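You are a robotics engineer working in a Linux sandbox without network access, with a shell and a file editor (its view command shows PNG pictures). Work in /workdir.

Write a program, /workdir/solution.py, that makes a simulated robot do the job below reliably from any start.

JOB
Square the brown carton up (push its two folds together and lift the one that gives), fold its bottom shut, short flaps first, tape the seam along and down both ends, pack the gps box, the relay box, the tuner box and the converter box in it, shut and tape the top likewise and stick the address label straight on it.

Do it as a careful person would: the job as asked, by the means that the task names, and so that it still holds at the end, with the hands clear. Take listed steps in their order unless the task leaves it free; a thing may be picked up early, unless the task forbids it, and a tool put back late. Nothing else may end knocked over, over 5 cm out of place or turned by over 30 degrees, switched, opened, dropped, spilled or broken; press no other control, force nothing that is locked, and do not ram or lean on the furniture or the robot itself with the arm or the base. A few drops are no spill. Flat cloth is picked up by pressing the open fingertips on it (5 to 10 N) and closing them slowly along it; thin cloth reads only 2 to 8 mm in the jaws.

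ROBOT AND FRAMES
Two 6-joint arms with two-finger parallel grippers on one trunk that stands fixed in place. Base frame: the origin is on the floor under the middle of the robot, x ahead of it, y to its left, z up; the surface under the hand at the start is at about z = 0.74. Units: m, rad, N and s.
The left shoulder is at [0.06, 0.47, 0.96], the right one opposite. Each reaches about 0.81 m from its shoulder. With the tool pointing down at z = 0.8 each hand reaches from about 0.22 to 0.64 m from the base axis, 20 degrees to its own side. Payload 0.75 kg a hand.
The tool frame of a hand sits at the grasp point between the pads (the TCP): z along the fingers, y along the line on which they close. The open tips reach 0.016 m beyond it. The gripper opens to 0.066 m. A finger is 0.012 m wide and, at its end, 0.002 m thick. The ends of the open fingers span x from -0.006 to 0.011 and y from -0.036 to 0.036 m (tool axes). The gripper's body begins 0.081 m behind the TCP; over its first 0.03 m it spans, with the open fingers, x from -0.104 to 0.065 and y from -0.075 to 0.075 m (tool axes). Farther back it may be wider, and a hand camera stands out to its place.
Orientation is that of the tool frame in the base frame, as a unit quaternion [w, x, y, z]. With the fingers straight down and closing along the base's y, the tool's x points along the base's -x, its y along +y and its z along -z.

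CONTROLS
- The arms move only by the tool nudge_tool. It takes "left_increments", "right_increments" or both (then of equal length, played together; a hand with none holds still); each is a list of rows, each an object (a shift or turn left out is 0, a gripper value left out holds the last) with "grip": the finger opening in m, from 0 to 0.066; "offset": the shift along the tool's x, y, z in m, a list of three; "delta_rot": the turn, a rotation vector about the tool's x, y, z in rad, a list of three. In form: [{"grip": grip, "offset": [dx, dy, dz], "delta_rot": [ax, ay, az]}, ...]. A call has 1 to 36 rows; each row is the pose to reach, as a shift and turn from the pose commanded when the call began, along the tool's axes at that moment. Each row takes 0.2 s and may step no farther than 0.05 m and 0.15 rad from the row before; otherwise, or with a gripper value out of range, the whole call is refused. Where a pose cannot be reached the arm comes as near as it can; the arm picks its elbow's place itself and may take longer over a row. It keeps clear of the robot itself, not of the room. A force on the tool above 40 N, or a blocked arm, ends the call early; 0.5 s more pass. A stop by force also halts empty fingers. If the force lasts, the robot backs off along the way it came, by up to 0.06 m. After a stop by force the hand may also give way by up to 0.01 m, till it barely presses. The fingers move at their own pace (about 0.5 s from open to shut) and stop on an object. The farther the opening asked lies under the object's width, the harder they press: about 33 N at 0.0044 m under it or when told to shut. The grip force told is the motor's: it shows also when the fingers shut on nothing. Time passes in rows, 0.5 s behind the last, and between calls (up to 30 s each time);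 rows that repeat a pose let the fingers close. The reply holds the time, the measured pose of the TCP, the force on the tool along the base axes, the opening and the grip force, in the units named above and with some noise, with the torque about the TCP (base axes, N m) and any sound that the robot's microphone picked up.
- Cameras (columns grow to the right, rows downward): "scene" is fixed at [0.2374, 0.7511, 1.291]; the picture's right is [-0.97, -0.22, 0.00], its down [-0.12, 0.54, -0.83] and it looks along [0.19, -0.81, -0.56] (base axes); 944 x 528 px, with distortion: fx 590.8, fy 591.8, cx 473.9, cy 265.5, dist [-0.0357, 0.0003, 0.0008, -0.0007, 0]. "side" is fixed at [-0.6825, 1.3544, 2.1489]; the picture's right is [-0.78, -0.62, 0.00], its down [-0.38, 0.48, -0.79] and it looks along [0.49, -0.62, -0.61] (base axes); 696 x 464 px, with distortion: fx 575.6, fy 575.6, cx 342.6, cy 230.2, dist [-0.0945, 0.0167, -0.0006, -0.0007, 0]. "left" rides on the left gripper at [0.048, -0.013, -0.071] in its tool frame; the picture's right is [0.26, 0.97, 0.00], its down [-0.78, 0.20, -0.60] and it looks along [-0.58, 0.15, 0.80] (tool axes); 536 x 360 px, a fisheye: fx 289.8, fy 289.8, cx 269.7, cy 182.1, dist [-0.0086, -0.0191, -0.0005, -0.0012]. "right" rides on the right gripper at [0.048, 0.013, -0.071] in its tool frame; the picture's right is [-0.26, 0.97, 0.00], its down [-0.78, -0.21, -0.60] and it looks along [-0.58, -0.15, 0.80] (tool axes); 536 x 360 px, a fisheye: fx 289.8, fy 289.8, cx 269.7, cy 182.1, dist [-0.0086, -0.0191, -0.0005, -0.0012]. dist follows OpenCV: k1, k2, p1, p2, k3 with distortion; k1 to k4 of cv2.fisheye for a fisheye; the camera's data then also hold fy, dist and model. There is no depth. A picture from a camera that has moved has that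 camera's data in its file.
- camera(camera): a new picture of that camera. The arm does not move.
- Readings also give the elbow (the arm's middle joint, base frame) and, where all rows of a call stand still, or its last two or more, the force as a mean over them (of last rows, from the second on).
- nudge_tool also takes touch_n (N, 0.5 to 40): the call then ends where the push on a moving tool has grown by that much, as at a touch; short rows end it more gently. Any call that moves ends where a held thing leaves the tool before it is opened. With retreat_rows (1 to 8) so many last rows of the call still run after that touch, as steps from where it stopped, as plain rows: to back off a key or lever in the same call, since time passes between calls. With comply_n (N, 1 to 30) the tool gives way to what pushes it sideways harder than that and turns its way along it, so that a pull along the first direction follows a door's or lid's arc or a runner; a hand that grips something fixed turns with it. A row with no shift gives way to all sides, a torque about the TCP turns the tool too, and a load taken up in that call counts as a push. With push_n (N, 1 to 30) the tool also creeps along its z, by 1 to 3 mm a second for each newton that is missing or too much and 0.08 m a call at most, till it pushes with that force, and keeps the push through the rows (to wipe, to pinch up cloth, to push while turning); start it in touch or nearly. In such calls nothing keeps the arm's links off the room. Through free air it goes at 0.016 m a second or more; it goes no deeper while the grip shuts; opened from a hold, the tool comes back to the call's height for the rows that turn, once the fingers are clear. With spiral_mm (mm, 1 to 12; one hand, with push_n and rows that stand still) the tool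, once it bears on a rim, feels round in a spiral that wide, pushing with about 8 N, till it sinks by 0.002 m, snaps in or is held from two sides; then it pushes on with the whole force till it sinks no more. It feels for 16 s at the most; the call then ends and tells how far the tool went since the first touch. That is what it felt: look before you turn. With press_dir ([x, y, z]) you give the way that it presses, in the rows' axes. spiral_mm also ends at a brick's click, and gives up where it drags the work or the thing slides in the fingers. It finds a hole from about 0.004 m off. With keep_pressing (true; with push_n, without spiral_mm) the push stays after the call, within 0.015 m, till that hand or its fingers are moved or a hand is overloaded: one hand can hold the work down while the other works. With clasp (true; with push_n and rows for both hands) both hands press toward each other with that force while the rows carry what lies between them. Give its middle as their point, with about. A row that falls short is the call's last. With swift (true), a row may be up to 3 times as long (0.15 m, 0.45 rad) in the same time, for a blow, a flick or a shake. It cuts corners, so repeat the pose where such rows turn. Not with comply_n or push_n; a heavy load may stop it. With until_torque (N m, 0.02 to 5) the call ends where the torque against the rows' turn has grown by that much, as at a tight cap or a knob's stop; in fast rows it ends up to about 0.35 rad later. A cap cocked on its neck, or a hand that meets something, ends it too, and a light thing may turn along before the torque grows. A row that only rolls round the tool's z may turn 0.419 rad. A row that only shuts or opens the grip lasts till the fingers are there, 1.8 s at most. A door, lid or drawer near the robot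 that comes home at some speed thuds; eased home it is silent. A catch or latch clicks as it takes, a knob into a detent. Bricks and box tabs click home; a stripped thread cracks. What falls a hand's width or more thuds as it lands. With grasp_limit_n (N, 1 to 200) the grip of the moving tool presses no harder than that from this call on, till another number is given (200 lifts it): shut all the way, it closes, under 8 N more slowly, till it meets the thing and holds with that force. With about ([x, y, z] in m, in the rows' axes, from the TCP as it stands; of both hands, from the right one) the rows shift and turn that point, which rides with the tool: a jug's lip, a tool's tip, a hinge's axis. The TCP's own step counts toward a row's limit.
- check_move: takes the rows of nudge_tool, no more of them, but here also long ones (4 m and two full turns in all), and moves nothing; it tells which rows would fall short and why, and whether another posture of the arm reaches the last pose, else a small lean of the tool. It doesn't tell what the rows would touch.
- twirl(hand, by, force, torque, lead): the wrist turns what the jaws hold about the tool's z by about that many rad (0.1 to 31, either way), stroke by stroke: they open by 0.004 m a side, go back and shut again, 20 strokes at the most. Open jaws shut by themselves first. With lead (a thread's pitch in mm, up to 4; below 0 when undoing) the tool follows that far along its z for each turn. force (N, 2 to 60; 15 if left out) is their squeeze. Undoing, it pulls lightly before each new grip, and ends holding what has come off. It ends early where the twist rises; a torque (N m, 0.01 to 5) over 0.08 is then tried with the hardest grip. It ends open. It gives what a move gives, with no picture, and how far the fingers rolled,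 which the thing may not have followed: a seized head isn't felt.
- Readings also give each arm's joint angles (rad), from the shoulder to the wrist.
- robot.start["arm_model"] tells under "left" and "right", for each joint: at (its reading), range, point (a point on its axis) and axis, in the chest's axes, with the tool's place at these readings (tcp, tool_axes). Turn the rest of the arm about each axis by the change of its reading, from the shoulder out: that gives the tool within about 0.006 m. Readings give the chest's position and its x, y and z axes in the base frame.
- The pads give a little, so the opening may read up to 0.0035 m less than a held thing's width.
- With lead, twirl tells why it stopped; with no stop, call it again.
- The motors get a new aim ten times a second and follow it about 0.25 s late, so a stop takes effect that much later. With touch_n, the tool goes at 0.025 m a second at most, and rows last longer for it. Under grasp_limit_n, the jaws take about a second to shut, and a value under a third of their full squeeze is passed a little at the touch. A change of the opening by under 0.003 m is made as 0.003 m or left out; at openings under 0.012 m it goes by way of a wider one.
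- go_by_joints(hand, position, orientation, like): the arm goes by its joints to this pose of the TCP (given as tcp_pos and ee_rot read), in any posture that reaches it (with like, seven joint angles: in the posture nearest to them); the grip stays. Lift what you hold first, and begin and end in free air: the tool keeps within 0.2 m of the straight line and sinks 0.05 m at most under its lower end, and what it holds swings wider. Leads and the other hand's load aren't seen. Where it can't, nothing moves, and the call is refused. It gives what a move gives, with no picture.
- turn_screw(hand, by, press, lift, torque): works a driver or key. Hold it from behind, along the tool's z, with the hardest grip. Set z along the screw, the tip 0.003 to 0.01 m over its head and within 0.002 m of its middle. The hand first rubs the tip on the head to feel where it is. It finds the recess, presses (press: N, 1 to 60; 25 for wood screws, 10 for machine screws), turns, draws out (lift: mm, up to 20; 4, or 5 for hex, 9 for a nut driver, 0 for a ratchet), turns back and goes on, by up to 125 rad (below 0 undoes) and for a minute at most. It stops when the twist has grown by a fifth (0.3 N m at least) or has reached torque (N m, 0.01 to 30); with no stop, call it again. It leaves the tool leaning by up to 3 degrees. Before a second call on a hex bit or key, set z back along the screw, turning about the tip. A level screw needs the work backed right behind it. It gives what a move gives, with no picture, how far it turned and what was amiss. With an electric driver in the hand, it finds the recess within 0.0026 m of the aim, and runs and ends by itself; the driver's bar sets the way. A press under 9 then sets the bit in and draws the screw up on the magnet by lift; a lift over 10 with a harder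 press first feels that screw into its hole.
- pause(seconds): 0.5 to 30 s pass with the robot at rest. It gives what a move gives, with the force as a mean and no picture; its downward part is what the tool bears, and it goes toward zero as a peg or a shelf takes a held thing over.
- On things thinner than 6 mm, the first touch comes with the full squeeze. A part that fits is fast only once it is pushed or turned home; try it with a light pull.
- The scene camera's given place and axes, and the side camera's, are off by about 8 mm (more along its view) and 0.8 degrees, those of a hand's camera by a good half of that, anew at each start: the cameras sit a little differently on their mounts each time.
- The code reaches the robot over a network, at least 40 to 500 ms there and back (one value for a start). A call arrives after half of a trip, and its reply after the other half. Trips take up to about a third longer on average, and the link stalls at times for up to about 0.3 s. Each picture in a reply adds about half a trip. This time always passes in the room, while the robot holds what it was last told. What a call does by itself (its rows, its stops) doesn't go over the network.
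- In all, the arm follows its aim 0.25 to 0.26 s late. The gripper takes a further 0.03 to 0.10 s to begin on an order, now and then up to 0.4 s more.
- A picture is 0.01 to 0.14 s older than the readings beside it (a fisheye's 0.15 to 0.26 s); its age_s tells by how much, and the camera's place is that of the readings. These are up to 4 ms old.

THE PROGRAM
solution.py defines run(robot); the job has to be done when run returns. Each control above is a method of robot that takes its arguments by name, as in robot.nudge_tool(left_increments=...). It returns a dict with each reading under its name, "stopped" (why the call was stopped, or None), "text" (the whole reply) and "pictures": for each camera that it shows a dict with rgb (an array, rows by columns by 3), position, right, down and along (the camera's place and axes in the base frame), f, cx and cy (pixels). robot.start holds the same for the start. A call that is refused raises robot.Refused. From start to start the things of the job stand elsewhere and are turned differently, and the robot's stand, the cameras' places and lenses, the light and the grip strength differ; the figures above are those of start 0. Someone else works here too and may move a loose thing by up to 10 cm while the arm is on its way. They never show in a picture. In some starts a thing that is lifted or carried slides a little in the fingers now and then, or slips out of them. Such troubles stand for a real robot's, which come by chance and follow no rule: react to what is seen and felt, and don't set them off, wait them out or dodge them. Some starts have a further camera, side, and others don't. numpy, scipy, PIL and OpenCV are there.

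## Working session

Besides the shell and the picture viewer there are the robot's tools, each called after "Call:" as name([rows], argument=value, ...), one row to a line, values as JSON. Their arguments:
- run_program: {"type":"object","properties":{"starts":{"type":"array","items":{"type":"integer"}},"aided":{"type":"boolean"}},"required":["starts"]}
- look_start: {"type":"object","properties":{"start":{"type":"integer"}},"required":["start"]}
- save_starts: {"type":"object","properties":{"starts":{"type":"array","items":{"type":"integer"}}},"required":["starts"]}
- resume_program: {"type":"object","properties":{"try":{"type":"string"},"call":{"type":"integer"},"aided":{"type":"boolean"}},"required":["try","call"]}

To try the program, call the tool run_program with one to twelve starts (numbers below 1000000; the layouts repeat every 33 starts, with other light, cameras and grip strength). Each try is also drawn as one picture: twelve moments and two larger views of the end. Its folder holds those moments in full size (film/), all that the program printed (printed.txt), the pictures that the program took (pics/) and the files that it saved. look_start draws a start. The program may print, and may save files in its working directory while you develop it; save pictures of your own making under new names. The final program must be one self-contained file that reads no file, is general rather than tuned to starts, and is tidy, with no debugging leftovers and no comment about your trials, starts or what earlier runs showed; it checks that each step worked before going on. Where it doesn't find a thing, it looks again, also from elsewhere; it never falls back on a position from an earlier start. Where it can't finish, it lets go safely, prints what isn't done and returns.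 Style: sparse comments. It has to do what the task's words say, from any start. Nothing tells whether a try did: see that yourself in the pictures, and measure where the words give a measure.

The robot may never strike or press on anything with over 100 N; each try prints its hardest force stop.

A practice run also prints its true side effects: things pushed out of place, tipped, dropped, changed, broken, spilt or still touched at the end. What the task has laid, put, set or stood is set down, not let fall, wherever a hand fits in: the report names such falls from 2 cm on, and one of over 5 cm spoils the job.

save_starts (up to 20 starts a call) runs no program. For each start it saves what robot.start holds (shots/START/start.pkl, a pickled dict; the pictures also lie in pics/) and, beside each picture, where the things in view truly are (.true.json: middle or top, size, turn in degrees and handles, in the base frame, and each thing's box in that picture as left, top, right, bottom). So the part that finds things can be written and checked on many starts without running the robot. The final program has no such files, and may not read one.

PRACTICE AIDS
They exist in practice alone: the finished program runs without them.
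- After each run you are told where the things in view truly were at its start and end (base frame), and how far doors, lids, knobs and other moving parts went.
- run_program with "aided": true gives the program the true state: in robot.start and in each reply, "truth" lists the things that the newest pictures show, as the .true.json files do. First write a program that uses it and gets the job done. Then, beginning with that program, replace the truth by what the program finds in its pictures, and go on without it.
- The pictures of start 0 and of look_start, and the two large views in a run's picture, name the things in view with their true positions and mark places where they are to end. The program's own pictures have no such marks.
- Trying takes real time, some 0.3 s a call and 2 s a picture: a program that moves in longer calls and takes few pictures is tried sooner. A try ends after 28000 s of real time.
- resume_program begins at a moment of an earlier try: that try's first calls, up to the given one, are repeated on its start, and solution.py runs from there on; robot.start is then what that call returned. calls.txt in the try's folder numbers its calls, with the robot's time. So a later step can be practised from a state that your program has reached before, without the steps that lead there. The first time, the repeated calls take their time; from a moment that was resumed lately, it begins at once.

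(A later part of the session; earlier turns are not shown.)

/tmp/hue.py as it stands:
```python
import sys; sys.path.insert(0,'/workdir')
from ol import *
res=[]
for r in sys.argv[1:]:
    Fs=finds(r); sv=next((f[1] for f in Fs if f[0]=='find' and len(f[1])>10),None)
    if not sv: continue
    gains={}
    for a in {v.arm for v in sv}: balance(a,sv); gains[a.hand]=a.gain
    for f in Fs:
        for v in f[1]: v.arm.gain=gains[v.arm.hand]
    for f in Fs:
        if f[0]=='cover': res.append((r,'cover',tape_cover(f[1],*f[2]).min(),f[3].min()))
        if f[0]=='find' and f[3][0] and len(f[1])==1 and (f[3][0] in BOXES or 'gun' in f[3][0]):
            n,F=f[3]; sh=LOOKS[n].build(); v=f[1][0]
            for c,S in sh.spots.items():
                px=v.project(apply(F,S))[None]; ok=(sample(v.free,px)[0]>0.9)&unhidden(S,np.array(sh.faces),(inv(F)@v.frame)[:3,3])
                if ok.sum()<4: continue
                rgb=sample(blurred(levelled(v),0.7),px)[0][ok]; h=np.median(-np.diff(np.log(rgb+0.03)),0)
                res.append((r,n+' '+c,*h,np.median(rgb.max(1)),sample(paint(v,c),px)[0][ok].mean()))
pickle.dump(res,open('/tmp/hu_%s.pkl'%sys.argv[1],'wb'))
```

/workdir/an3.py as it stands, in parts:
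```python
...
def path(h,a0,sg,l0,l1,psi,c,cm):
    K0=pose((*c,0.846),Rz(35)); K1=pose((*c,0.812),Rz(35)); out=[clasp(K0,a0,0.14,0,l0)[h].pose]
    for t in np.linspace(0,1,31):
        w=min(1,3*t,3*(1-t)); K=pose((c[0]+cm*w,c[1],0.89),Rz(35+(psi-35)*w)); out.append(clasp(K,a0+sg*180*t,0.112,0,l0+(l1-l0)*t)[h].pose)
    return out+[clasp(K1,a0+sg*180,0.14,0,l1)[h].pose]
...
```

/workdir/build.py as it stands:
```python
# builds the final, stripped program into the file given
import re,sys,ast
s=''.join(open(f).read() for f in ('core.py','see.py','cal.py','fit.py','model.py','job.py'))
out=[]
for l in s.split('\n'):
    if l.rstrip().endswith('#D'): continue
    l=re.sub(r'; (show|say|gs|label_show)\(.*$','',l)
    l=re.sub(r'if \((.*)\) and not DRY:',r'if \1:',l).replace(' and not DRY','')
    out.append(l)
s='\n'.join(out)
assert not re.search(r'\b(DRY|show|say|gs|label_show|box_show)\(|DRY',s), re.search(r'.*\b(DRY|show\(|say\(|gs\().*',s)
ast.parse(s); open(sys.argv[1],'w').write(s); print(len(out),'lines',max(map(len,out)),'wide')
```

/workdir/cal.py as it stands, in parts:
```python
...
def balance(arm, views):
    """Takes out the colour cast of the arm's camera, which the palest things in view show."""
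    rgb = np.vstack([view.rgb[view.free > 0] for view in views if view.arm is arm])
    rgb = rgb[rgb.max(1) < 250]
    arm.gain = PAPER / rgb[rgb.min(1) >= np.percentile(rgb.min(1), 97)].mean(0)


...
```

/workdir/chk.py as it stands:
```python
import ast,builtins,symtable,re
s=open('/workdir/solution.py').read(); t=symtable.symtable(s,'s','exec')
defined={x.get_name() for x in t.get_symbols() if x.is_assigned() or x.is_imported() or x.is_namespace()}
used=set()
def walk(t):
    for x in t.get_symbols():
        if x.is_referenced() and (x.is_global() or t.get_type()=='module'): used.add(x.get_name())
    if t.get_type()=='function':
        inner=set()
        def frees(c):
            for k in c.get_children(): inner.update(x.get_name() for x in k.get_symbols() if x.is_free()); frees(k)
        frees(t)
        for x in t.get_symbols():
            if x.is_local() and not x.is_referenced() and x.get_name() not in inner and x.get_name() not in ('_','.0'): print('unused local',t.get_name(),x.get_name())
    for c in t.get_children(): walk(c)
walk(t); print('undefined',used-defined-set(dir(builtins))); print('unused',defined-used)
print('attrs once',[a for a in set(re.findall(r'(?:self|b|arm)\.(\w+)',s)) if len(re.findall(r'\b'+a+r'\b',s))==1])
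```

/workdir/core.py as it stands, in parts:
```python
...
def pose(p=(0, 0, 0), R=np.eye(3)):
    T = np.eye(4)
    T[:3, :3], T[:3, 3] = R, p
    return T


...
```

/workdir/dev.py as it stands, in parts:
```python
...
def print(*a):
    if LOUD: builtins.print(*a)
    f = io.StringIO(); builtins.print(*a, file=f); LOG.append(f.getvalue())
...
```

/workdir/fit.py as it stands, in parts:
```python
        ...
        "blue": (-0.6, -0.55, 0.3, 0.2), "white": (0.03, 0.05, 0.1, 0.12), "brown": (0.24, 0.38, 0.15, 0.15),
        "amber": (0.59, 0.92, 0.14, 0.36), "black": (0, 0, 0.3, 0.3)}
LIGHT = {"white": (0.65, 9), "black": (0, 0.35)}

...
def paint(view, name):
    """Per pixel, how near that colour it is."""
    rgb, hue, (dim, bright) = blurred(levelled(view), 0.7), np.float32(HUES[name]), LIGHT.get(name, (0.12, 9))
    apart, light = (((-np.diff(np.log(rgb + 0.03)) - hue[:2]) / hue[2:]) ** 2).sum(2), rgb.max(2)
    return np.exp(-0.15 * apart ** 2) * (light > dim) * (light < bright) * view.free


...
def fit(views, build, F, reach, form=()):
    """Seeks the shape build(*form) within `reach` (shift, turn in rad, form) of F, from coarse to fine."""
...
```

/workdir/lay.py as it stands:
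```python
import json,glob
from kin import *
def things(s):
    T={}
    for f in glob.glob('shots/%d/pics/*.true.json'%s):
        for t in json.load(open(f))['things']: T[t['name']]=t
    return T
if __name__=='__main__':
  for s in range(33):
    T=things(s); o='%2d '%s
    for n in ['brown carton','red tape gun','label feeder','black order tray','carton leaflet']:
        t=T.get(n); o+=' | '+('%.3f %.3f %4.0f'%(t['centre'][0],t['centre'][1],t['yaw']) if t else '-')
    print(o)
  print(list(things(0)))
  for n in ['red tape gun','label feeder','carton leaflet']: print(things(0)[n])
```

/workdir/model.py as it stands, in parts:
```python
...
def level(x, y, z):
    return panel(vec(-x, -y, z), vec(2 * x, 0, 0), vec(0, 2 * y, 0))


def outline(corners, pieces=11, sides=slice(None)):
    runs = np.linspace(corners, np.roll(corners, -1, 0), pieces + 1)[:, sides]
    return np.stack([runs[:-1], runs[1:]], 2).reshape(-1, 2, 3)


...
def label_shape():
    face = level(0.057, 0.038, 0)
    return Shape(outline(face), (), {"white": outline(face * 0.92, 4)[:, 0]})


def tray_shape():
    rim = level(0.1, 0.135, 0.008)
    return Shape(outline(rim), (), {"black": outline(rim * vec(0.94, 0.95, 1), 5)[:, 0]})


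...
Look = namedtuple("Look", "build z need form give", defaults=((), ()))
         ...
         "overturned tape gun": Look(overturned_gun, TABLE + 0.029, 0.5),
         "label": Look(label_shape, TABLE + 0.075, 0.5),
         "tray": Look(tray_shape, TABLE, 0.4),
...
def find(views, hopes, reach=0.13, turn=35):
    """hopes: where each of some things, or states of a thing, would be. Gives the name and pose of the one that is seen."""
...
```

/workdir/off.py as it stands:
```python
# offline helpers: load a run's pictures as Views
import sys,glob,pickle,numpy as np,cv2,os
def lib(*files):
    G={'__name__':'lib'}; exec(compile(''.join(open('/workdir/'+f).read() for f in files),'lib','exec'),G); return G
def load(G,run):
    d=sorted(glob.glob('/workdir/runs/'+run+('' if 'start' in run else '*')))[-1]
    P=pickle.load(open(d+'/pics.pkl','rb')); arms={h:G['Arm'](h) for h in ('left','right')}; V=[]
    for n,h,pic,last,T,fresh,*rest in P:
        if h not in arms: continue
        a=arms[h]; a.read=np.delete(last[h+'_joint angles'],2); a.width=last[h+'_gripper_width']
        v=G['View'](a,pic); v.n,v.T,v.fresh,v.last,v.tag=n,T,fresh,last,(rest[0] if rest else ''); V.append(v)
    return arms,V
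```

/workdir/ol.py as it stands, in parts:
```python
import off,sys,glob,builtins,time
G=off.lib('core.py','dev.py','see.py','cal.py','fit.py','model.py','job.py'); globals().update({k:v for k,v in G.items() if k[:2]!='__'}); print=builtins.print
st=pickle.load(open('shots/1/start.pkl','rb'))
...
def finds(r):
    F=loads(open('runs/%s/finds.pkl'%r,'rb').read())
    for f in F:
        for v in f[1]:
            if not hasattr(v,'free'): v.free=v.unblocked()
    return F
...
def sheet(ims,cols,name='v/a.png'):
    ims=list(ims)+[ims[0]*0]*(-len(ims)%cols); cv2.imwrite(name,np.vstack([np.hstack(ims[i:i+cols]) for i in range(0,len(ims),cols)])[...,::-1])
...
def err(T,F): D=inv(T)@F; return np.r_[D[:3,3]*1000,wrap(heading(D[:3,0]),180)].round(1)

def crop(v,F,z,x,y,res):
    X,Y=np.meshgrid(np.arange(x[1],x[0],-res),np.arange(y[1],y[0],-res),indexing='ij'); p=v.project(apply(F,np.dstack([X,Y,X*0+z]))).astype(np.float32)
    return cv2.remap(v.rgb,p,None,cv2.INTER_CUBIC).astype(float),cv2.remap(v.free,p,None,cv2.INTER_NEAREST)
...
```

View /tmp/t.png

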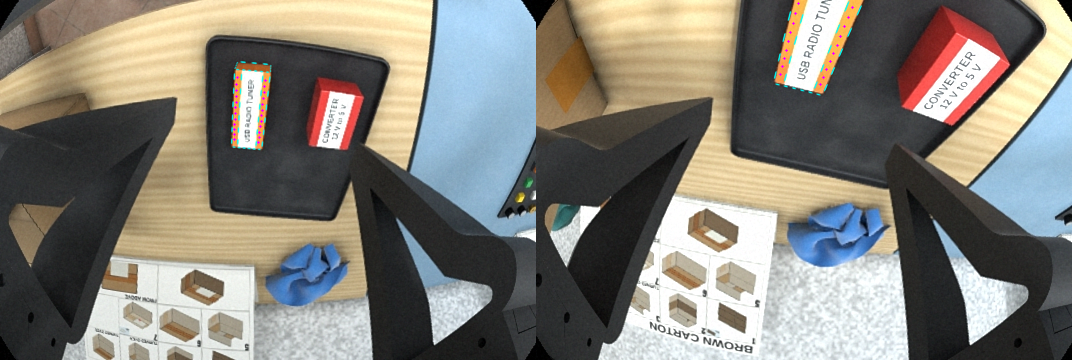

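```bash
cd /workdir; sed -i 's/"amber": (0.59, 0.92, 0.14, 0.36)/"amber": (0.54, 0.95, 0.2, 0.34)/' fit.py
R=($(ls runs/14[1-4]_*/finds.pkl | cut -d/ -f2)); rm /tmp/hu_*.pkl; (OMP_NUM_THREADS=1 python3 /tmp/hue.py ${R[@]:0:16} & OMP_NUM_THREADS=1 python3 /tmp/hue.py ${R[@]:16}; wait)
python3 - <<'E'
import pickle,glob,numpy as np,collections
np.set_printoptions(precision=2,suppress=True,linewidth=200)
R=[x for f in glob.glob('/tmp/hu_*.pkl') for x in pickle.load(open(f,'rb'))]
v=np.array([x[2:] for x in R if 'tuner' in x[1]],float); print(*np.percentile(v,(0,10,50,90,100),axis=0).T)
E
OMP_NUM_THREADS=1 python3 /tmp/ins.py ${R[@]} | cut -c1-130
cat > /tmp/full.py <<'E'
import sys; sys.path.insert(0,'/workdir')
from ol import *
for r in sys.argv[1:]:
    Fs=finds(r); sv=next((f[1] for f in Fs if f[0]=='find' and len(f[1])>10),None)
    gains={}
    for a in {v.arm for v in sv}: balance(a,sv); gains[a.hand]=a.gain
    for f in Fs:
        for v in f[1]: v.arm.gain=gains[v.arm.hand]
    n=0; t=time.time()
    for f in Fs:
        if f[0]=='find' and not (len(f[1])==1 and 'shut' in next(iter(f[2][0]))):
            name,F=find(f[1],*f[2]); n+=1
            if name!=f[3][0] or name and (norm(err(f[3][1],F)[:2])>4 or abs(err(f[3][1],F)[3])>1.5): print(r,len(f[1]),f[3][0],name,name and f[3][0] and err(f[3][1],F))
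    print(r,n,'finds',round(time.time()-t))
E
(OMP_NUM_THREADS=1 python3 /tmp/full.py 144_start75 144_start67 141_start46 & OMP_NUM_THREADS=1 python3 /tmp/full.py 144_start69 144_start70 144_start72; wait)
```

```text
[0.27 0.54 0.59 0.63 0.66] [0.6  0.71 0.88 1.07 1.24] [0.91 0.95 1.03 1.1  1.14] [0.57 0.87 0.99 1.   1.  ]
141_start40 0.027 0.000 0.000 0.000 | 0.027 0.060 0.000 0.000 | 0.026 0.057 0.053 0.000 | 0.000 0.049 0.042 0.044
141_start45 0.024 0.000 0.000 0.000 | 0.025 0.066 0.001 0.000 | 0.027 0.071 0.054 0.000 | 0.000 0.067 0.039 0.042
141_start46 0.044 0.000 0.000 0.000 | 0.040 0.064 0.000 0.000 | 0.047 0.073 0.036 0.000 | 0.000 0.044 0.034 0.036
141_start47 0.034 0.000 0.000 0.000 | 0.035 0.066 0.000 0.000 | 0.048 0.070 0.054 0.000 | 0.000 0.064 0.038 0.036
141_start48 0.033 0.000 0.000 0.000 | 0.034 0.072 0.000 0.000 | 0.036 0.072 0.063 0.000 | 0.000 0.061 0.032 0.040
141_start49 0.033 0.000 0.000 0.000 | 0.037 0.070 0.001 0.000 | 0.033 0.067 0.000 0.000 | 0.035 0.070 0.000 0.000 | 0.037 0.065 0.
141_start50 0.042 0.000 0.000 0.000 | 0.039 0.067 0.000 0.000 | 0.037 0.073 0.047 0.000 | 0.000 0.067 0.034 0.043
141_start51 0.030 0.000 0.000 0.000 | 0.033 0.068 0.000 0.000 | 0.036 0.071 0.055 0.000 | 0.000 0.062 0.042 0.039
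141_start52 0.043 0.000 0.000 0.000 | 0.041 0.073 0.000 0.000 | 0.041 0.070 0.058 0.000 | 0.000 0.061 0.047 0.049
141_start53 0.027 0.000 0.000 0.000 | 0.033 0.070 0.000 0.000 | 0.027 0.067 0.033 0.000 | 0.000 0.051 0.030 0.041
142_start54 0.027 0.058 0.050 0.000
142_start63 0.036 0.076 0.064 0.000
144_start66 0.023 0.063 0.000 0.000
144_start67 0.027 0.000 0.000 0.000 | 0.034 0.000 0.000 0.000 | 0.033 0.000 0.000 0.000
144_start69 0.000 0.000 0.000 0.000
144_start72 0.045 0.000 0.000 0.000
144_start75 50 finds 82
144_start67 37 finds 75
141_start46 20 label None None
141_start46 53 finds 82
144_start69 50 finds 76
144_start70 47 finds 87
144_start72 50 finds 78
```

```bash
cd /workdir; grep -h "find label" runs/14[1-4]*/log.txt | cut -c15-70 | awk 'NR%1==0' | grep -v "^$" | sort -t'(' -k2 -n -r | head -32; cat > /tmp/l46.py <<'E'
import sys; sys.path.insert(0,'/workdir')
from ol import *
for r in sys.argv[1:]:
    Fs=finds(r); f=next(f for f in Fs if f[0]=='find' and 'label' in f[2][0]); sv=f[1]
    o=r
    for on in (0,1):
        for a in {v.arm for v in sv}:
            a.gain=np.ones(3)
            if on: balance(a,sv)
        near=f[2][0]['label']; x=fit(sv,label_shape,near,(0.17,0.17,0.008,0,0,np.radians(45)))
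        o+=' | %.0f %s %s'%(x.score,x.support.round(2),err(f[4][1],x.pose))
    print(o)
E
python3 /tmp/l46.py 141_start46 141_start47 144_start75
```

```text
 ok (1404 1.01 .92) err 1,-4,1 -0.8
 ok (1382 1.05 .98) err 2,2,-1 0.7
 ok (1310 1.04 .98) err 11,10,-2 2.2
 ok (1303 1.05 .98) err 4,-1,0 0.2
 ok (1277 1.07 .97) err 1,1,2 0.1
 ok (1271 .98 .89) err -6,-2,1 -0.5
 ok (1265 1.00 .94) err 5,2,0 1.0
 ok (1237 .99 .76) err -6,-1,-3 -0.2
 ok (1230 1.05 .93) err -2,-1,3 -0.0
 ok (1228 1.03 .94) err 7,2,5 0.7
 ok (1180 .99 .95) err 10,8,2 1.4
 ok (1166 1.01 .91) err -11,-3,2 -0.7
 ok (1152 1.06 .92) err 6,8,2 1.3
 ok (1136 .91 .96) err 4,2,1 -0.1
 ok (1132 .94 .92) err -2,-3,2 -1.0
 ok (1126 .99 .97) err 3,-2,4 -1.3
 ok (1118 .97 .94) err 0,2,5 -0.2
 ok (1111 1.09 .96) err 1,0,3 -0.4
 ok (1101 1.00 .90) err 2,6,3 0.8
 ok (1080 .93 .89) err -9,-3,-1 0.3
 ok (1074 .92 .91) err 3,2,4 0.4
 ok (1060 1.07 .92) err -2,0,5 -0.8
 ok (1056 1.01 .97) err 5,-1,0 -0.0
 ok (1046 .90 .95) err -2,-2,-1 0.4
 ok (1037 1.04 .98) err -9,1,7 -0.5
 ok (1002 .93 .84) err 0,-2,4 -0.7
 ok (992 1.03 .96) err 6,3,5 -0.3
 ok (979 1.03 .93) err 4,2,0 0.3
 ok (907 .97 .96) err 7,5,3 0.3
 ok (790 1.09 .94) err -3,-1,1 -0.9
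 ok (782 .96 .88) err 4,0,1 -0.6
 ok (416 1.08 .94) err -10,0,2 -0.6
141_start46 | 1152 [1.06 0.92] [6.5 8.5 1.8 1.4] | 226 [0.08 0.98] [ 115.5 -119.8   -9.8   17.3]
141_start47 | 1055 [1.   0.97] [ 5.  -0.8  0.7 -0. ] | 1057 [1.   0.98] [ 5.  -0.8  0.7 -0. ]
144_start75 | 1238 [0.99 0.76] [-6.1 -1.1  2.6 -0.2] | 1365 [1.   0.92] [-6.2 -1.3  2.5 -0.3]
```

```bash
cd /workdir; cat > /tmp/lab.py <<'E'
import sys; sys.path.insert(0,'/workdir')
from ol import *
for r in sys.argv[1:]:
    Fs=finds(r); sv=next((f[1] for f in Fs if f[0]=='find' and len(f[1])>10),None)
    if not sv: continue
    gains={}
    for a in {v.arm for v in sv}: balance(a,sv); gains[a.hand]=a.gain
    for f in Fs:
        for v in f[1]: v.arm.gain=gains[v.arm.hand]
    o=r
    for f in Fs:
        if f[0]=='find' and 'label' in f[2][0]:
            for hopes,reach,turn in ([f[2]] if len(f[1])>1 or f[2][1]<0.12 else [f[2],({'label':pose((0.4,-0.5,0))},0.13,45),({'label':pose((0.4,-0.5,0))},0.21,85)]):
                name,F=find(f[1],hopes,reach,turn)
                o+=' %d:%s'%(len(f[1]),'ok' if name and f[3][0] and norm(err(f[3][1],F)[:2])<5 else 'NONE' if not name else 'OFF')
    print(o)
E
R=($(ls runs/14[1-4]_*/finds.pkl | cut -d/ -f2)); time (OMP_NUM_THREADS=1 python3 /tmp/lab.py ${R[@]:0:16} & OMP_NUM_THREADS=1 python3 /tmp/lab.py ${R[@]:16}; wait)
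```

```text
141_start40 20:ok 1:ok 1:ok 1:ok 1:ok
141_start45 20:ok
141_start46 20:NONE 1:ok 1:ok 1:ok 1:ok
141_start47 20:ok 1:ok 1:ok 1:ok 1:ok
141_start48 20:ok 1:ok 1:ok 1:ok 1:ok
141_start49 20:ok 1:ok 1:ok 1:ok 1:ok
141_start50 20:ok 1:ok 1:ok 1:ok 1:ok
141_start51 20:ok 1:ok 1:ok 1:ok 1:ok
141_start52 20:ok
141_start53 20:ok 1:ok 1:ok 1:NONE 1:ok
142_start54 20:ok 1:ok 1:ok 1:ok 1:ok
142_start55 20:ok 1:ok 1:ok 1:ok 1:ok
142_start56 20:OFF 1:ok 1:ok 1:NONE
142_start57 20:ok
142_start58 20:ok 1:ok 1:ok 1:ok 1:ok
142_start59 20:ok 1:ok 1:ok 1:NONE 1:ok
142_start60 20:ok 1:ok 1:ok 1:NONE 1:ok
142_start61 20:ok 1:ok 1:ok 1:NONE 1:ok
142_start62 20:ok 1:ok 1:ok 1:ok 1:ok
142_start63 20:ok 1:ok 1:ok 1:ok 1:ok
144_start64 20:ok 1:ok 1:ok 1:ok 1:ok
144_start65 20:ok 1:ok 1:ok 1:NONE 1:ok
144_start66 20:ok 1:ok 1:ok 1:ok 1:ok
144_start67 20:ok
144_start69 20:ok 1:ok 1:ok 1:ok 1:ok
144_start70 20:ok 1:ok 1:ok 1:ok 1:ok
144_start71 20:ok 1:ok 1:ok 1:NONE 1:ok
144_start72 20:ok 1:ok 1:ok 1:ok 1:ok
144_start74 20:ok 1:ok 1:ok 1:ok 1:ok
144_start75 20:ok 1:ok 1:ok 1:ok 1:ok
144_start76 20:ok
144_start77 20:ok 1:ok 1:ok 1:ok 1:ok
real	0m47.753s
user	1m28.464s
sys	0m2.845s
```

```bash
cd /workdir; grep "find label" runs/142_start56/log.txt; cat > /tmp/lab2.py <<'E'
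import sys; sys.path.insert(0,'/workdir')
from ol import *
ims=[]
for r in sys.argv[1:]:
    Fs=finds(r); sv=next((f[1] for f in Fs if f[0]=='find' and len(f[1])>10),None)
    if not sv: continue
    gains={}
    for a in {v.arm for v in sv}: balance(a,sv); gains[a.hand]=a.gain
    for f in Fs:
        for v in f[1]: v.arm.gain=gains[v.arm.hand]
    f=[f for f in Fs if f[0]=='find' and 'label' in f[2][0] and len(f[1])==1]
    if not f: continue
    f=f[0]; v=f[1][0]; F=f[3][1]
    im=crop(v,F,0,(-0.09,0.09),(-0.08,0.08),0.001)[0]
    raw=v.rgb; v.free0=v.free; p=paint(v,'black'); v.rgb=np.uint8(np.dstack([p]*3)*255); b=crop(v,F,0,(-0.09,0.09),(-0.08,0.08),0.001)[0]; v.rgb=raw
    ims.append(np.uint8(np.vstack([im,b])))
sheet(ims,8,'/tmp/t.png')
E
python3 /tmp/lab2.py 141_start46 141_start53 142_start56 142_start59 142_start60 142_start61 144_start65 144_start71 144_start75 144_start69 144_start70 144_start72 141_start47 141_start48 141_start49 141_start50; python3 /tmp/l46.py 142_start56
```

```text
   find label: NONE (234 .10 .96) err 143,-141,-15 35.2 TRULY label FAR
   find label: ok (303 .97 .94) err 5,-5,0 -0.2
142_start56 | 1223 [0.99 0.94] [ 1.5 -4.5  2.6 -0.5] | 1224 [0.99 0.94] [ 1.5 -4.6  2.5 -0.6]
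```

View /tmp/t.png

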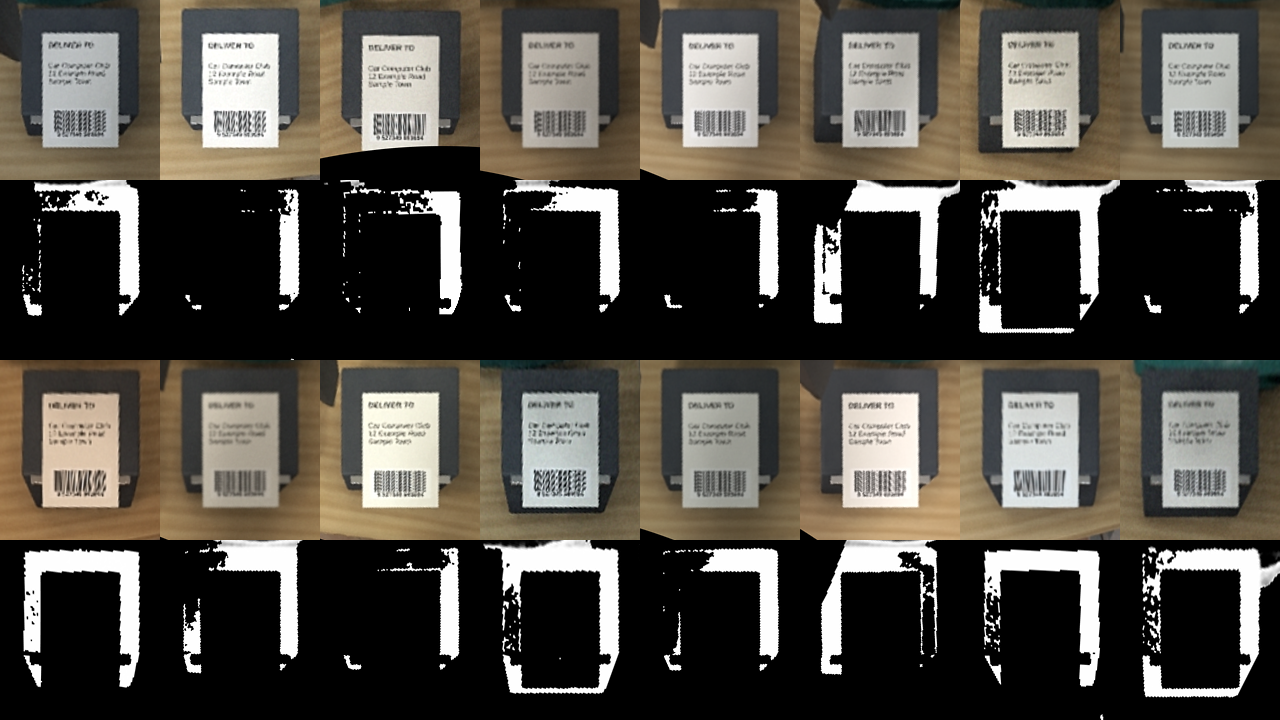

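```bash
cd /workdir; python3 - <<'E'
def sub(f,a,b):
    s=open(f).read(); assert s.count(a)==1,(f,a,s.count(a)); open(f,'w').write(s.replace(a,b))
sub('fit.py','''"black": (0, 0, 0.3, 0.3)}
LIGHT = {"white": (0.65, 9), "black": (0, 0.35)}''','''"slate": (0, 0, 0.2, 0.25), "black": (0, 0, 0.3, 0.3)}
LIGHT = {"white": (0.65, 9), "slate": (0, 0.55), "black": (0, 0.35)}''')
sub('model.py','''def tray_shape():''','''def fed_label():
    """The dark feeder shows on three sides of it."""
    label, rim = label_shape(), outline(level(0.066, 0.047, 0), 6)[:, 0]
    return label._replace(spots={**label.spots, "slate": rim[rim[:, 0] > -0.025]})


def tray_shape():''')
sub('model.py','Look(label_shape,','Look(fed_label,')
E
R=($(ls runs/14[1-4]_*/finds.pkl | cut -d/ -f2)); sed -i "s/o+=' %d:%s'%(len(f\[1\]),/o+=' %d:%s%s'%(len(f[1]),FS[-1].support.round(1),/; s/^for r in sys.argv/FS=[]; _f=G['fit']\ndef ff(*a): FS.append(_f(*a)); return FS[-1]\nG['fit']=ff\nfor r in sys.argv/" /tmp/lab.py; time (OMP_NUM_THREADS=1 python3 /tmp/lab.py ${R[@]:0:16} & OMP_NUM_THREADS=1 python3 /tmp/lab.py ${R[@]:16}; wait)
```

```text
141_start40 20:[1.1 1.  1. ]ok 1:[1.  0.9 0.9]ok 1:[1.  0.9 0.9]ok 1:[1.  0.9 0.9]ok 1:[0.8 0.9 0.9]ok
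141_start45 20:[0.9 0.9 0.9]ok
141_start46 20:[1.1 0.9 0.9]ok 1:[1.1 0.9 0.9]ok 1:[1.1 0.9 0.9]ok 1:[1.1 0.9 0.9]ok 1:[0.7 0.9 0.9]ok
141_start47 20:[1. 1. 1.]ok 1:[1.  0.9 0.9]ok 1:[1.  0.9 0.9]ok 1:[1.  0.9 0.9]ok 1:[0.8 0.9 0.9]ok
141_start48 20:[1.1 1.  1. ]ok 1:[1.1 0.9 0.9]ok 1:[1.1 0.9 0.9]ok 1:[1.1 0.9 0.9]ok 1:[0.8 0.9 0.9]ok
141_start49 20:[0.9 0.9 1. ]ok 1:[1.  0.9 0.9]ok 1:[1.  0.9 0.9]ok 1:[1.  0.9 0.9]ok 1:[0.7 0.9 0.9]ok
141_start50 20:[0.9 1.  1. ]ok 1:[0.9 0.9 0.9]ok 1:[0.9 0.9 0.9]ok 1:[0.9 0.9 0.9]ok 1:[0.8 0.9 0.8]ok
141_start51 20:[1.  0.9 1. ]ok 1:[1.1 0.9 0.9]ok 1:[1.1 0.9 0.9]ok 1:[1.1 0.9 0.9]ok 1:[0.8 0.9 0.9]ok
141_start52 20:[1.  0.9 1. ]ok
141_start53 20:[1.1 1.  1. ]ok 1:[1.1 0.9 0.9]ok 1:[1.1 0.9 0.9]ok 1:[1.1 0.9 0.9]ok 1:[0.7 0.9 0.9]ok
142_start54 20:[1. 1. 1.]ok 1:[1.1 0.9 0.9]ok 1:[1.1 0.9 0.9]ok 1:[1.1 0.9 0.9]ok 1:[0.8 0.9 0.8]ok
142_start55 20:[1. 1. 1.]ok 1:[1.1 0.9 0.9]ok 1:[1.1 0.9 0.9]ok 1:[1.1 0.9 0.9]ok 1:[0.7 0.9 0.8]ok
142_start56 20:[1.  0.9 1. ]OFF 1:[1.  0.9 0.9]ok 1:[1.  0.9 0.9]ok 1:[1.  0.9 0.9]ok
142_start57 20:[1. 1. 1.]ok
142_start58 20:[1. 1. 1.]ok 1:[1.1 0.9 0.9]ok 1:[1.1 0.9 0.9]ok 1:[1.1 0.9 0.9]ok 1:[0.8 0.9 0.9]ok
142_start59 20:[1. 1. 1.]ok 1:[1.  0.9 0.9]ok 1:[1.  0.9 0.9]ok 1:[1.  0.9 0.9]ok 1:[0.7 0.9 0.9]ok
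142_start60 20:[1.1 1.  1. ]ok 1:[1.1 0.9 0.9]ok 1:[1.1 0.9 0.9]ok 1:[1.1 0.9 0.9]ok 1:[0.7 0.9 0.9]ok
142_start61 20:[1. 1. 1.]ok 1:[1.1 0.9 0.9]ok 1:[1.1 0.9 0.9]ok 1:[1.1 0.9 0.9]ok 1:[0.7 0.9 0.9]ok
142_start62 20:[1.  0.9 1. ]ok 1:[1.1 0.9 0.9]ok 1:[1.1 0.9 0.9]ok 1:[1.1 0.9 0.9]ok 1:[0.8 0.9 0.9]ok
142_start63 20:[1.  0.9 0.9]ok 1:[1.  0.9 0.9]ok 1:[1.  0.9 0.9]ok 1:[1.  0.9 0.9]ok 1:[0.8 0.9 0.9]ok
144_start64 20:[0.9 0.8 0.9]ok 1:[1.1 0.9 0.9]ok 1:[1.1 0.9 0.9]ok 1:[1.1 0.9 0.9]ok 1:[0.7 0.9 0.9]ok
144_start65 20:[1. 1. 1.]ok 1:[1.  0.9 0.9]ok 1:[1.  0.9 0.9]ok 1:[1.  0.9 0.9]ok 1:[0.7 0.9 0.9]ok
144_start66 20:[1. 1. 1.]ok 1:[1.1 0.9 0.9]ok 1:[1.1 0.9 0.9]ok 1:[1.1 0.9 0.9]ok 1:[0.7 0.9 0.8]ok
144_start67 20:[1.1 1.  1. ]ok
144_start69 20:[0.9 1.  0.9]ok 1:[1.  0.9 0.9]ok 1:[1.  0.9 0.9]ok 1:[1.  0.9 0.9]ok 1:[0.8 0.9 0.8]ok
144_start70 20:[1.  0.9 1. ]ok 1:[1.1 0.9 0.9]ok 1:[1.1 0.9 0.9]ok 1:[1.1 0.9 0.9]ok 1:[0.7 0.9 0.9]ok
144_start71 20:[1.1 1.  1. ]ok 1:[1.1 0.9 0.9]ok 1:[1.1 0.9 0.9]ok 1:[1.1 0.9 0.9]ok 1:[0.7 0.9 0.8]ok
144_start72 20:[1.  0.9 0.9]ok 1:[1.  0.9 0.9]ok 1:[1.  0.9 0.9]ok 1:[1.  0.9 0.9]ok 1:[0.8 0.9 0.9]ok
144_start74 20:[0.9 0.9 1. ]ok 1:[1.  0.9 0.9]ok 1:[1.  0.9 0.9]ok 1:[1.  0.9 0.9]ok 1:[0.8 0.9 0.9]ok
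144_start75 20:[1.  0.9 1. ]ok 1:[1.1 0.9 0.9]ok 1:[1.1 0.9 0.9]ok 1:[1.1 0.9 0.9]ok 1:[0.8 0.9 0.9]ok
144_start76 20:[1. 1. 1.]ok
144_start77 20:[1.  0.9 1. ]ok 1:[1.1 0.9 0.9]ok 1:[1.1 0.9 0.9]ok 1:[1.1 0.9 0.9]ok 1:[0.8 0.9 0.9]ok
real	0m54.604s
user	1m43.768s
sys	0m2.017s
```

```bash
cd /workdir
./go >/dev/null; LOW=-0.01 timeout 500 python3 dry.py 3 2>&1 | tail -5 | cut -c1-200; python3 build.py solution.py; python3 chk.py; awk 'length>132' solution.py | wc -l; wc -l solution.py; diff solution_150.py solution.py
```

```text
3 t872 l M12.9@532 q5 2.65@81 r M13.7@857 q5 2.89@392 ymin -0.59@438 gun 12.9 13.2
1757 lines 132 wide
unused local jacobian q
unused local jacobian tips
unused local postures self
unused local postures T
unused local play k
unused local move speed
unused local move flips
unused local move hold
unused local move k
unused local move steps
unused local settle tol
unused local rise spot
unused local rise back
unused local rise turn
unused local together ways
unused local fingers F
unused local fingers z
unused local fingers press
unused local pinch K
unused local pinch grip
unused local pinch back
unused local pinch press
unused local pinch R
unused local stand_up carried
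unused local cage F
unused local cage half
unused local cage z
unused local cage squeeze
unused local flaps grip
unused local flaps back
unused local flaps K
unused local shorts force
unused local shorts y
unused local shorts z
unused local shorts pitch
unused local longs force
unused local longs out
unused local longs x
unused local longs z
unused local return_gun lean
unused local thumbs place
unused local lambda attempt
unused local lambda attempt
unused local lambda attempt
undefined set()
unused {'run', 'box_shape'}
attrs once []
0
1756 solution.py
167c167
<         self.offsets, self.shift = np.zeros(6), np.zeros(3)
---
>         self.offsets, self.shift, self.gain = np.zeros(6), np.zeros(3), np.ones(3)
433a434
> PAPER = vec(1.035, 1, 0.935)
489a491,497
> def balance(arm, views):
>     """Takes out the colour cast of the arm's camera, which the palest things in view show."""
>     rgb = np.vstack([view.rgb[view.free > 0] for view in views if view.arm is arm])
>     rgb = rgb[rgb.max(1) < 250]
>     arm.gain = PAPER / rgb[rgb.min(1) >= np.percentile(rgb.min(1), 97)].mean(0)
> 
> 
512,513c520,521
<         "black": (0, 0, 0.3, 0.3)}
< LIGHT = {"white": (0.65, 9), "black": (0, 0.35)}
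---
>         "amber": (0.54, 0.95, 0.2, 0.34), "slate": (0, 0, 0.2, 0.25), "black": (0, 0, 0.3, 0.3)}
> LIGHT = {"white": (0.65, 9), "slate": (0, 0.55), "black": (0, 0.35)}
525c533
<     rgb = view.rgb.astype(np.float32)
---
>     rgb = np.float32(np.minimum(view.rgb * view.arm.gain, 255 * view.arm.gain.min()))
719c727
<          "tuner box": Box("orange", (0.098, 0.036, 0.024)), "converter box": Box("red", (0.07, 0.046, 0.036))}
---
>          "tuner box": Box("amber", (0.098, 0.036, 0.024)), "converter box": Box("red", (0.07, 0.046, 0.036))}
767a776,781
> def fed_label():
>     """The dark feeder shows on three sides of it."""
>     label, rim = label_shape(), outline(level(0.066, 0.047, 0), 6)[:, 0]
>     return label._replace(spots={**label.spots, "slate": rim[rim[:, 0] > -0.025]})
> 
> 
790c804
<          "label": Look(label_shape, TABLE + 0.075, 0.5),
---
>          "label": Look(fed_label, TABLE + 0.075, 0.5),
832c846
<         steps = -np.diff(np.median(sample(blurred(np.float32(view.rgb), 1), pixels).reshape(-1, 2, 8, 3), 2) ** 2.2)
---
>         steps = -np.diff(np.median(sample(blurred(levelled(view), 1), pixels).reshape(-1, 2, 8, 3), 2) ** 2.2)
843c857
<     return np.mean((shown > (0.7 if colour in ("red", "orange") else 0.03)) & seen)
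---
>     return np.mean((shown > (0.7 if colour in ("red", "amber") else 0.03)) & seen)
1658a1673,1674
>     for arm in b.arm.values():
>         balance(arm, views)
```

Call:
run_program(starts=[112,113,114,115,116,117,118,119,120,121,122,123])

```text
start 112: the program ran to its end; ended at 1145 s after 498 calls; force stops 0; side effects: none; picture: runs/151_start112/film.png
truly, at the start (base frame, m): brown carton middle [0.456, 0.022, 0.742], turned -82.0 degrees; gps box middle [0.487, 0.335, 0.76], turned 78.0 degrees; brown carton inside top [0.412, 0.016, 0.818], turned -82.0 degrees; relay box middle [0.498, 0.425, 0.757], turned 78.0 degrees; tuner box middle [0.366, 0.358, 0.756], turned 78.0 degrees; converter box middle [0.379, 0.451, 0.762], turned 78.0 degrees; address label middle [0.346, -0.504, 0.815], turned -94.0 degrees; black order tray middle [0.43, 0.394, 0.747], turned 78.0 degrees; brown carton front bottom flap middle [0.368, 0.01, 0.742], turned to 0.0 degrees (shut 90.0, open 0.0); brown carton left bottom flap middle [0.367, 0.045, 0.748], turned to 0.0 degrees (shut 90.0, open 0.0); brown carton back bottom flap middle [0.389, -0.139, 0.751], turned to 0.0 degrees (shut 90.0, open 0.0); brown carton left wall middle [0.451, 0.057, 0.748], turned to 2.0 degrees (shut 90.0, open 0.0); brown carton back wall middle [0.477, -0.126, 0.751], turned to 178.0 degrees (shut 90.0, open 0.0); brown carton left top flap middle [0.535, 0.069, 0.748], turned to 0.0 degrees (shut 90.0, open 0.0); brown carton front top flap middle [0.544, 0.035, 0.742], turned to 0.0 degrees (shut 90.0, open 0.0); brown carton back top flap middle [0.565, -0.114, 0.751], turned to 0.0 degrees (shut 90.0, open 0.0)
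truly, at the end (base frame, m): brown carton middle [0.448, -0.005, 0.792], turned -46.0 degrees; gps box middle [0.41, -0.037, 0.759], turned -137.0 degrees; brown carton inside top [0.392, -0.058, 0.748], turned -46.0 degrees; relay box middle [0.365, 0.004, 0.76], turned 134.0 degrees; tuner box middle [0.449, -0.082, 0.759], turned 135.0 degrees; converter box middle [0.421, -0.036, 0.793], turned 133.0 degrees; address label middle [0.413, -0.037, 0.845], turned 43.0 degrees; brown carton left top flap middle [0.342, -0.004, 0.836], turned to 94.5 degrees (shut 90.0, open 0.0); brown carton back top flap middle [0.365, -0.085, 0.843], turned to 90.3 degrees (shut 90.0, open 0.0); brown carton left wall middle [0.315, 0.023, 0.792], turned to 89.3 degrees (shut 90.0, open 0.0); brown carton front top flap middle [0.42, -0.031, 0.843], turned to 90.6 degrees (shut 90.0, open 0.0); brown carton back wall middle [0.337, -0.112, 0.792], turned to 90.7 degrees (shut 90.0, open 0.0); brown carton right top flap middle [0.443, -0.112, 0.837], turned to 93.5 degrees (shut 90.0, open 0.0); brown carton left bottom flap middle [0.342, -0.005, 0.745], turned to 89.7 degrees (shut 90.0, open 0.0); brown carton right wall middle [0.47, -0.139, 0.792], turned to 89.3 degrees (shut 90.0, open 0.0); brown carton back bottom flap middle [0.365, -0.085, 0.742], turned to 90.0 degrees (shut 90.0, open 0.0)
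truly, parts that move: brown carton front bottom flap turns from 90 (shut) to 0 (open) degrees: 0 at the start, -0.6 to 90.6 on the way, 90 at the end; brown carton left bottom flap turns from 90 (shut) to 0 (open) degrees: 0 at the start, -0.3 to 149.8 on the way, 89.7 at the end; brown carton back bottom flap turns from 90 (shut) to 0 (open) degrees: 0 at the start, 0 to 90.7 on the way, 90 at the end; brown carton left wall turns from 90 (shut) to 0 (open) degrees: 2 at the start, 2 to 135 on the way, 89.3 at the end; brown carton back wall turns from 90 (shut) to 0 (open) degrees: 178 at the start, 45 to 178 on the way, 90.7 at the end; brown carton left top flap turns from 90 (shut) to 0 (open) degrees: 0 at the start, -1.4 to 148.5 on the way, 94.5 at the end; brown carton front top flap turns from 90 (shut) to 0 (open) degrees: 0 at the start, -1.5 to 90.7 on the way, 90.6 at the end; brown carton back top flap turns from 90 (shut) to 0 (open) degrees: 0 at the start, -0.5 to 90.8 on the way, 90.3 at the end

start 113: the program ran to its end; ended at 1035 s after 491 calls; force stops 0; side effects: none; picture: runs/151_start113/film.png
truly, at the start (base frame, m): brown carton middle [0.41, -0.009, 0.742], turned -94.0 degrees; gps box middle [0.475, 0.288, 0.76], turned 87.0 degrees; brown carton inside top [0.366, -0.006, 0.818], turned -94.0 degrees; relay box middle [0.471, 0.378, 0.757], turned 87.0 degrees; tuner box middle [0.352, 0.291, 0.756], turned 87.0 degrees; converter box middle [0.349, 0.384, 0.762], turned 87.0 degrees; address label middle [0.33, -0.518, 0.815], turned -92.0 degrees; black order tray middle [0.409, 0.336, 0.747], turned 87.0 degrees; brown carton back bottom flap middle [0.312, -0.153, 0.751], turned to 0.0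 degrees (shut 90.0, open 0.0); brown carton back wall middle [0.4, -0.159, 0.751], turned to 178.0 degrees (shut 90.0, open 0.0); brown carton front bottom flap middle [0.321, -0.003, 0.742], turned to 0.0 degrees (shut 90.0, open 0.0); brown carton left bottom flap middle [0.328, 0.032, 0.748], turned to 0.0 degrees (shut 90.0, open 0.0); brown carton left wall middle [0.412, 0.026, 0.748], turned to 2.0 degrees (shut 90.0, open 0.0); brown carton back top flap middle [0.489, -0.164, 0.751], turned to 0.0 degrees (shut 90.0, open 0.0); brown carton front top flap middle [0.499, -0.015, 0.742], turned to 0.0 degrees (shut 90.0, open 0.0); brown carton left top flap middle [0.497, 0.021, 0.748], turned to 0.0 degrees (shut 90.0, open 0.0)
truly, at the end (base frame, m): brown carton middle [0.445, -0.001, 0.792], turned -45.0 degrees; gps box middle [0.418, -0.031, 0.759], turned -133.0 degrees; brown carton inside top [0.39, -0.055, 0.748], turned -45.0 degrees; relay box middle [0.37, 0.001, 0.76], turned 134.0 degrees; tuner box middle [0.438, -0.081, 0.759], turned 137.0 degrees; converter box middle [0.414, -0.036, 0.793], turned 135.0 degrees; address label middle [0.414, -0.037, 0.845], turned 44.0 degrees; brown carton left top flap middle [0.34, -0.004, 0.837], turned to 93.3 degrees (shut 90.0, open 0.0); brown carton back top flap middle [0.366, -0.085, 0.843], turned to 90.2 degrees (shut 90.0, open 0.0); brown carton left wall middle [0.312, 0.022, 0.792], turned to 88.6 degrees (shut 90.0, open 0.0); brown carton front top flap middle [0.418, -0.028, 0.843], turned to 90.5 degrees (shut 90.0, open 0.0); brown carton back wall middle [0.339, -0.112, 0.792], turned to 91.4 degrees (shut 90.0, open 0.0); brown carton right top flap middle [0.443, -0.109, 0.838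], turned to 91.7 degrees (shut 90.0, open 0.0); brown carton left bottom flap middle [0.34, -0.004, 0.745], turned to 89.7 degrees (shut 90.0, open 0.0); brown carton right wall middle [0.471, -0.136, 0.792], turned to 88.6 degrees (shut 90.0, open 0.0); brown carton back bottom flap middle [0.366, -0.085, 0.742], turned to 90.0 degrees (shut 90.0, open 0.0)
truly, parts that move: brown carton back bottom flap turns from 90 (shut) to 0 (open) degrees: 0 at the start, -0.7 to 90.5 on the way, 90 at the end; brown carton back wall turns from 90 (shut) to 0 (open) degrees: 178 at the start, 45 to 178 on the way, 91.4 at the end; brown carton front bottom flap turns from 90 (shut) to 0 (open) degrees: 0 at the start, 0 to 90.4 on the way, 90 at the end; brown carton left bottom flap turns from 90 (shut) to 0 (open) degrees: 0 at the start, 0 to 150 on the way, 89.7 at the end; brown carton left wall turns from 90 (shut) to 0 (open) degrees: 2 at the start, 2 to 135 on the way, 88.6 at the end; brown carton back top flap turns from 90 (shut) to 0 (open) degrees: 0 at the start, 0 to 90.5 on the way, 90.2 at the end; brown carton front top flap turns from 90 (shut) to 0 (open) degrees: 0 at the start, -2 to 90.5 on the way, 90.5 at the end; brown carton left top flap turns from 90 (shut) to 0 (open) degrees: 0 at the start, 0 to 149 on the way, 93.3 at the end

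start 114: the program ran to its end; ended at 960 s after 485 calls; force stops 0; side effects: none; picture: runs/151_start114/film.png
truly, at the start (base frame, m): brown carton middle [0.408, -0.063, 0.742], turned -90.0 degrees; gps box middle [0.401, 0.335, 0.76], turned -178.0 degrees; brown carton inside top [0.363, -0.063, 0.818], turned -90.0 degrees; relay box middle [0.311, 0.325, 0.757], turned -178.0 degrees; tuner box middle [0.408, 0.212, 0.756], turned -178.0 degrees; converter box middle [0.315, 0.203, 0.762], turned -178.0 degrees; address label middle [0.342, -0.578, 0.815], turned -90.0 degrees; brown carton back wall middle [0.408, -0.213, 0.751], turned to 178.0 degrees (shut 90.0, open 0.0); brown carton back bottom flap middle [0.319, -0.213, 0.751], turned to 0.0 degrees (shut 90.0, open 0.0); brown carton right bottom flap middle [0.323, -0.248, 0.744], turned to -0.0 degrees (shut 90.0, open 0.0); brown carton back top flap middle [0.497, -0.213, 0.751], turned to 0.0 degrees (shut 90.0, open 0.0); brown carton front bottom flap middle [0.319, -0.063, 0.742], turned to 0.0 degrees (shut 90.0, open 0.0); brown carton left wall middle [0.408, -0.028, 0.748], turned to 2.0 degrees (shut 90.0, open 0.0); brown carton left bottom flap middle [0.323, -0.028, 0.748], turned to 0.0 degrees (shut 90.0, open 0.0); brown carton front top flap middle [0.497, -0.063, 0.742], turned to 0.0 degrees (shut 90.0, open 0.0); brown carton left top flap middle [0.493, -0.028, 0.748], turned to 0.0 degrees (shut 90.0, open 0.0)
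truly, at the end (base frame, m): brown carton middle [0.446, 0.007, 0.792], turned -45.0 degrees; gps box middle [0.412, -0.022, 0.759], turned -133.0 degrees; brown carton inside top [0.392, -0.047, 0.748], turned -45.0 degrees; relay box middle [0.366, 0.009, 0.76], turned -44.0 degrees; tuner box middle [0.444, -0.064, 0.759], turned -45.0 degrees; converter box middle [0.418, -0.025, 0.793], turned -45.0 degrees; address label middle [0.411, -0.025, 0.845], turned 45.0 degrees; brown carton left top flap middle [0.339, 0.005, 0.837], turned to 93.8 degrees (shut 90.0, open 0.0); brown carton back top flap middle [0.363, -0.074, 0.843], turned to 90.4 degrees (shut 90.0, open 0.0); brown carton left wall middle [0.312, 0.032, 0.792], turned to 90.5 degrees (shut 90.0, open 0.0); brown carton back wall middle [0.336, -0.101, 0.792], turned to 89.5 degrees (shut 90.0, open 0.0); brown carton front top flap middle [0.419, -0.02, 0.843], turned to 90.6 degrees (shut 90.0, open 0.0); brown carton right top flap middle [0.444, -0.099, 0.836], turned to 95.1 degrees (shut 90.0, open 0.0); brown carton left bottom flap middle [0.339, 0.005, 0.745], turned to 89.7 degrees (shut 90.0, open 0.0); brown carton right wall middle [0.47, -0.126, 0.792], turned to 90.5 degrees (shut 90.0, open 0.0); brown carton back bottom flap middle [0.363, -0.074, 0.742], turned to 90.0 degrees (shut 90.0, open 0.0)
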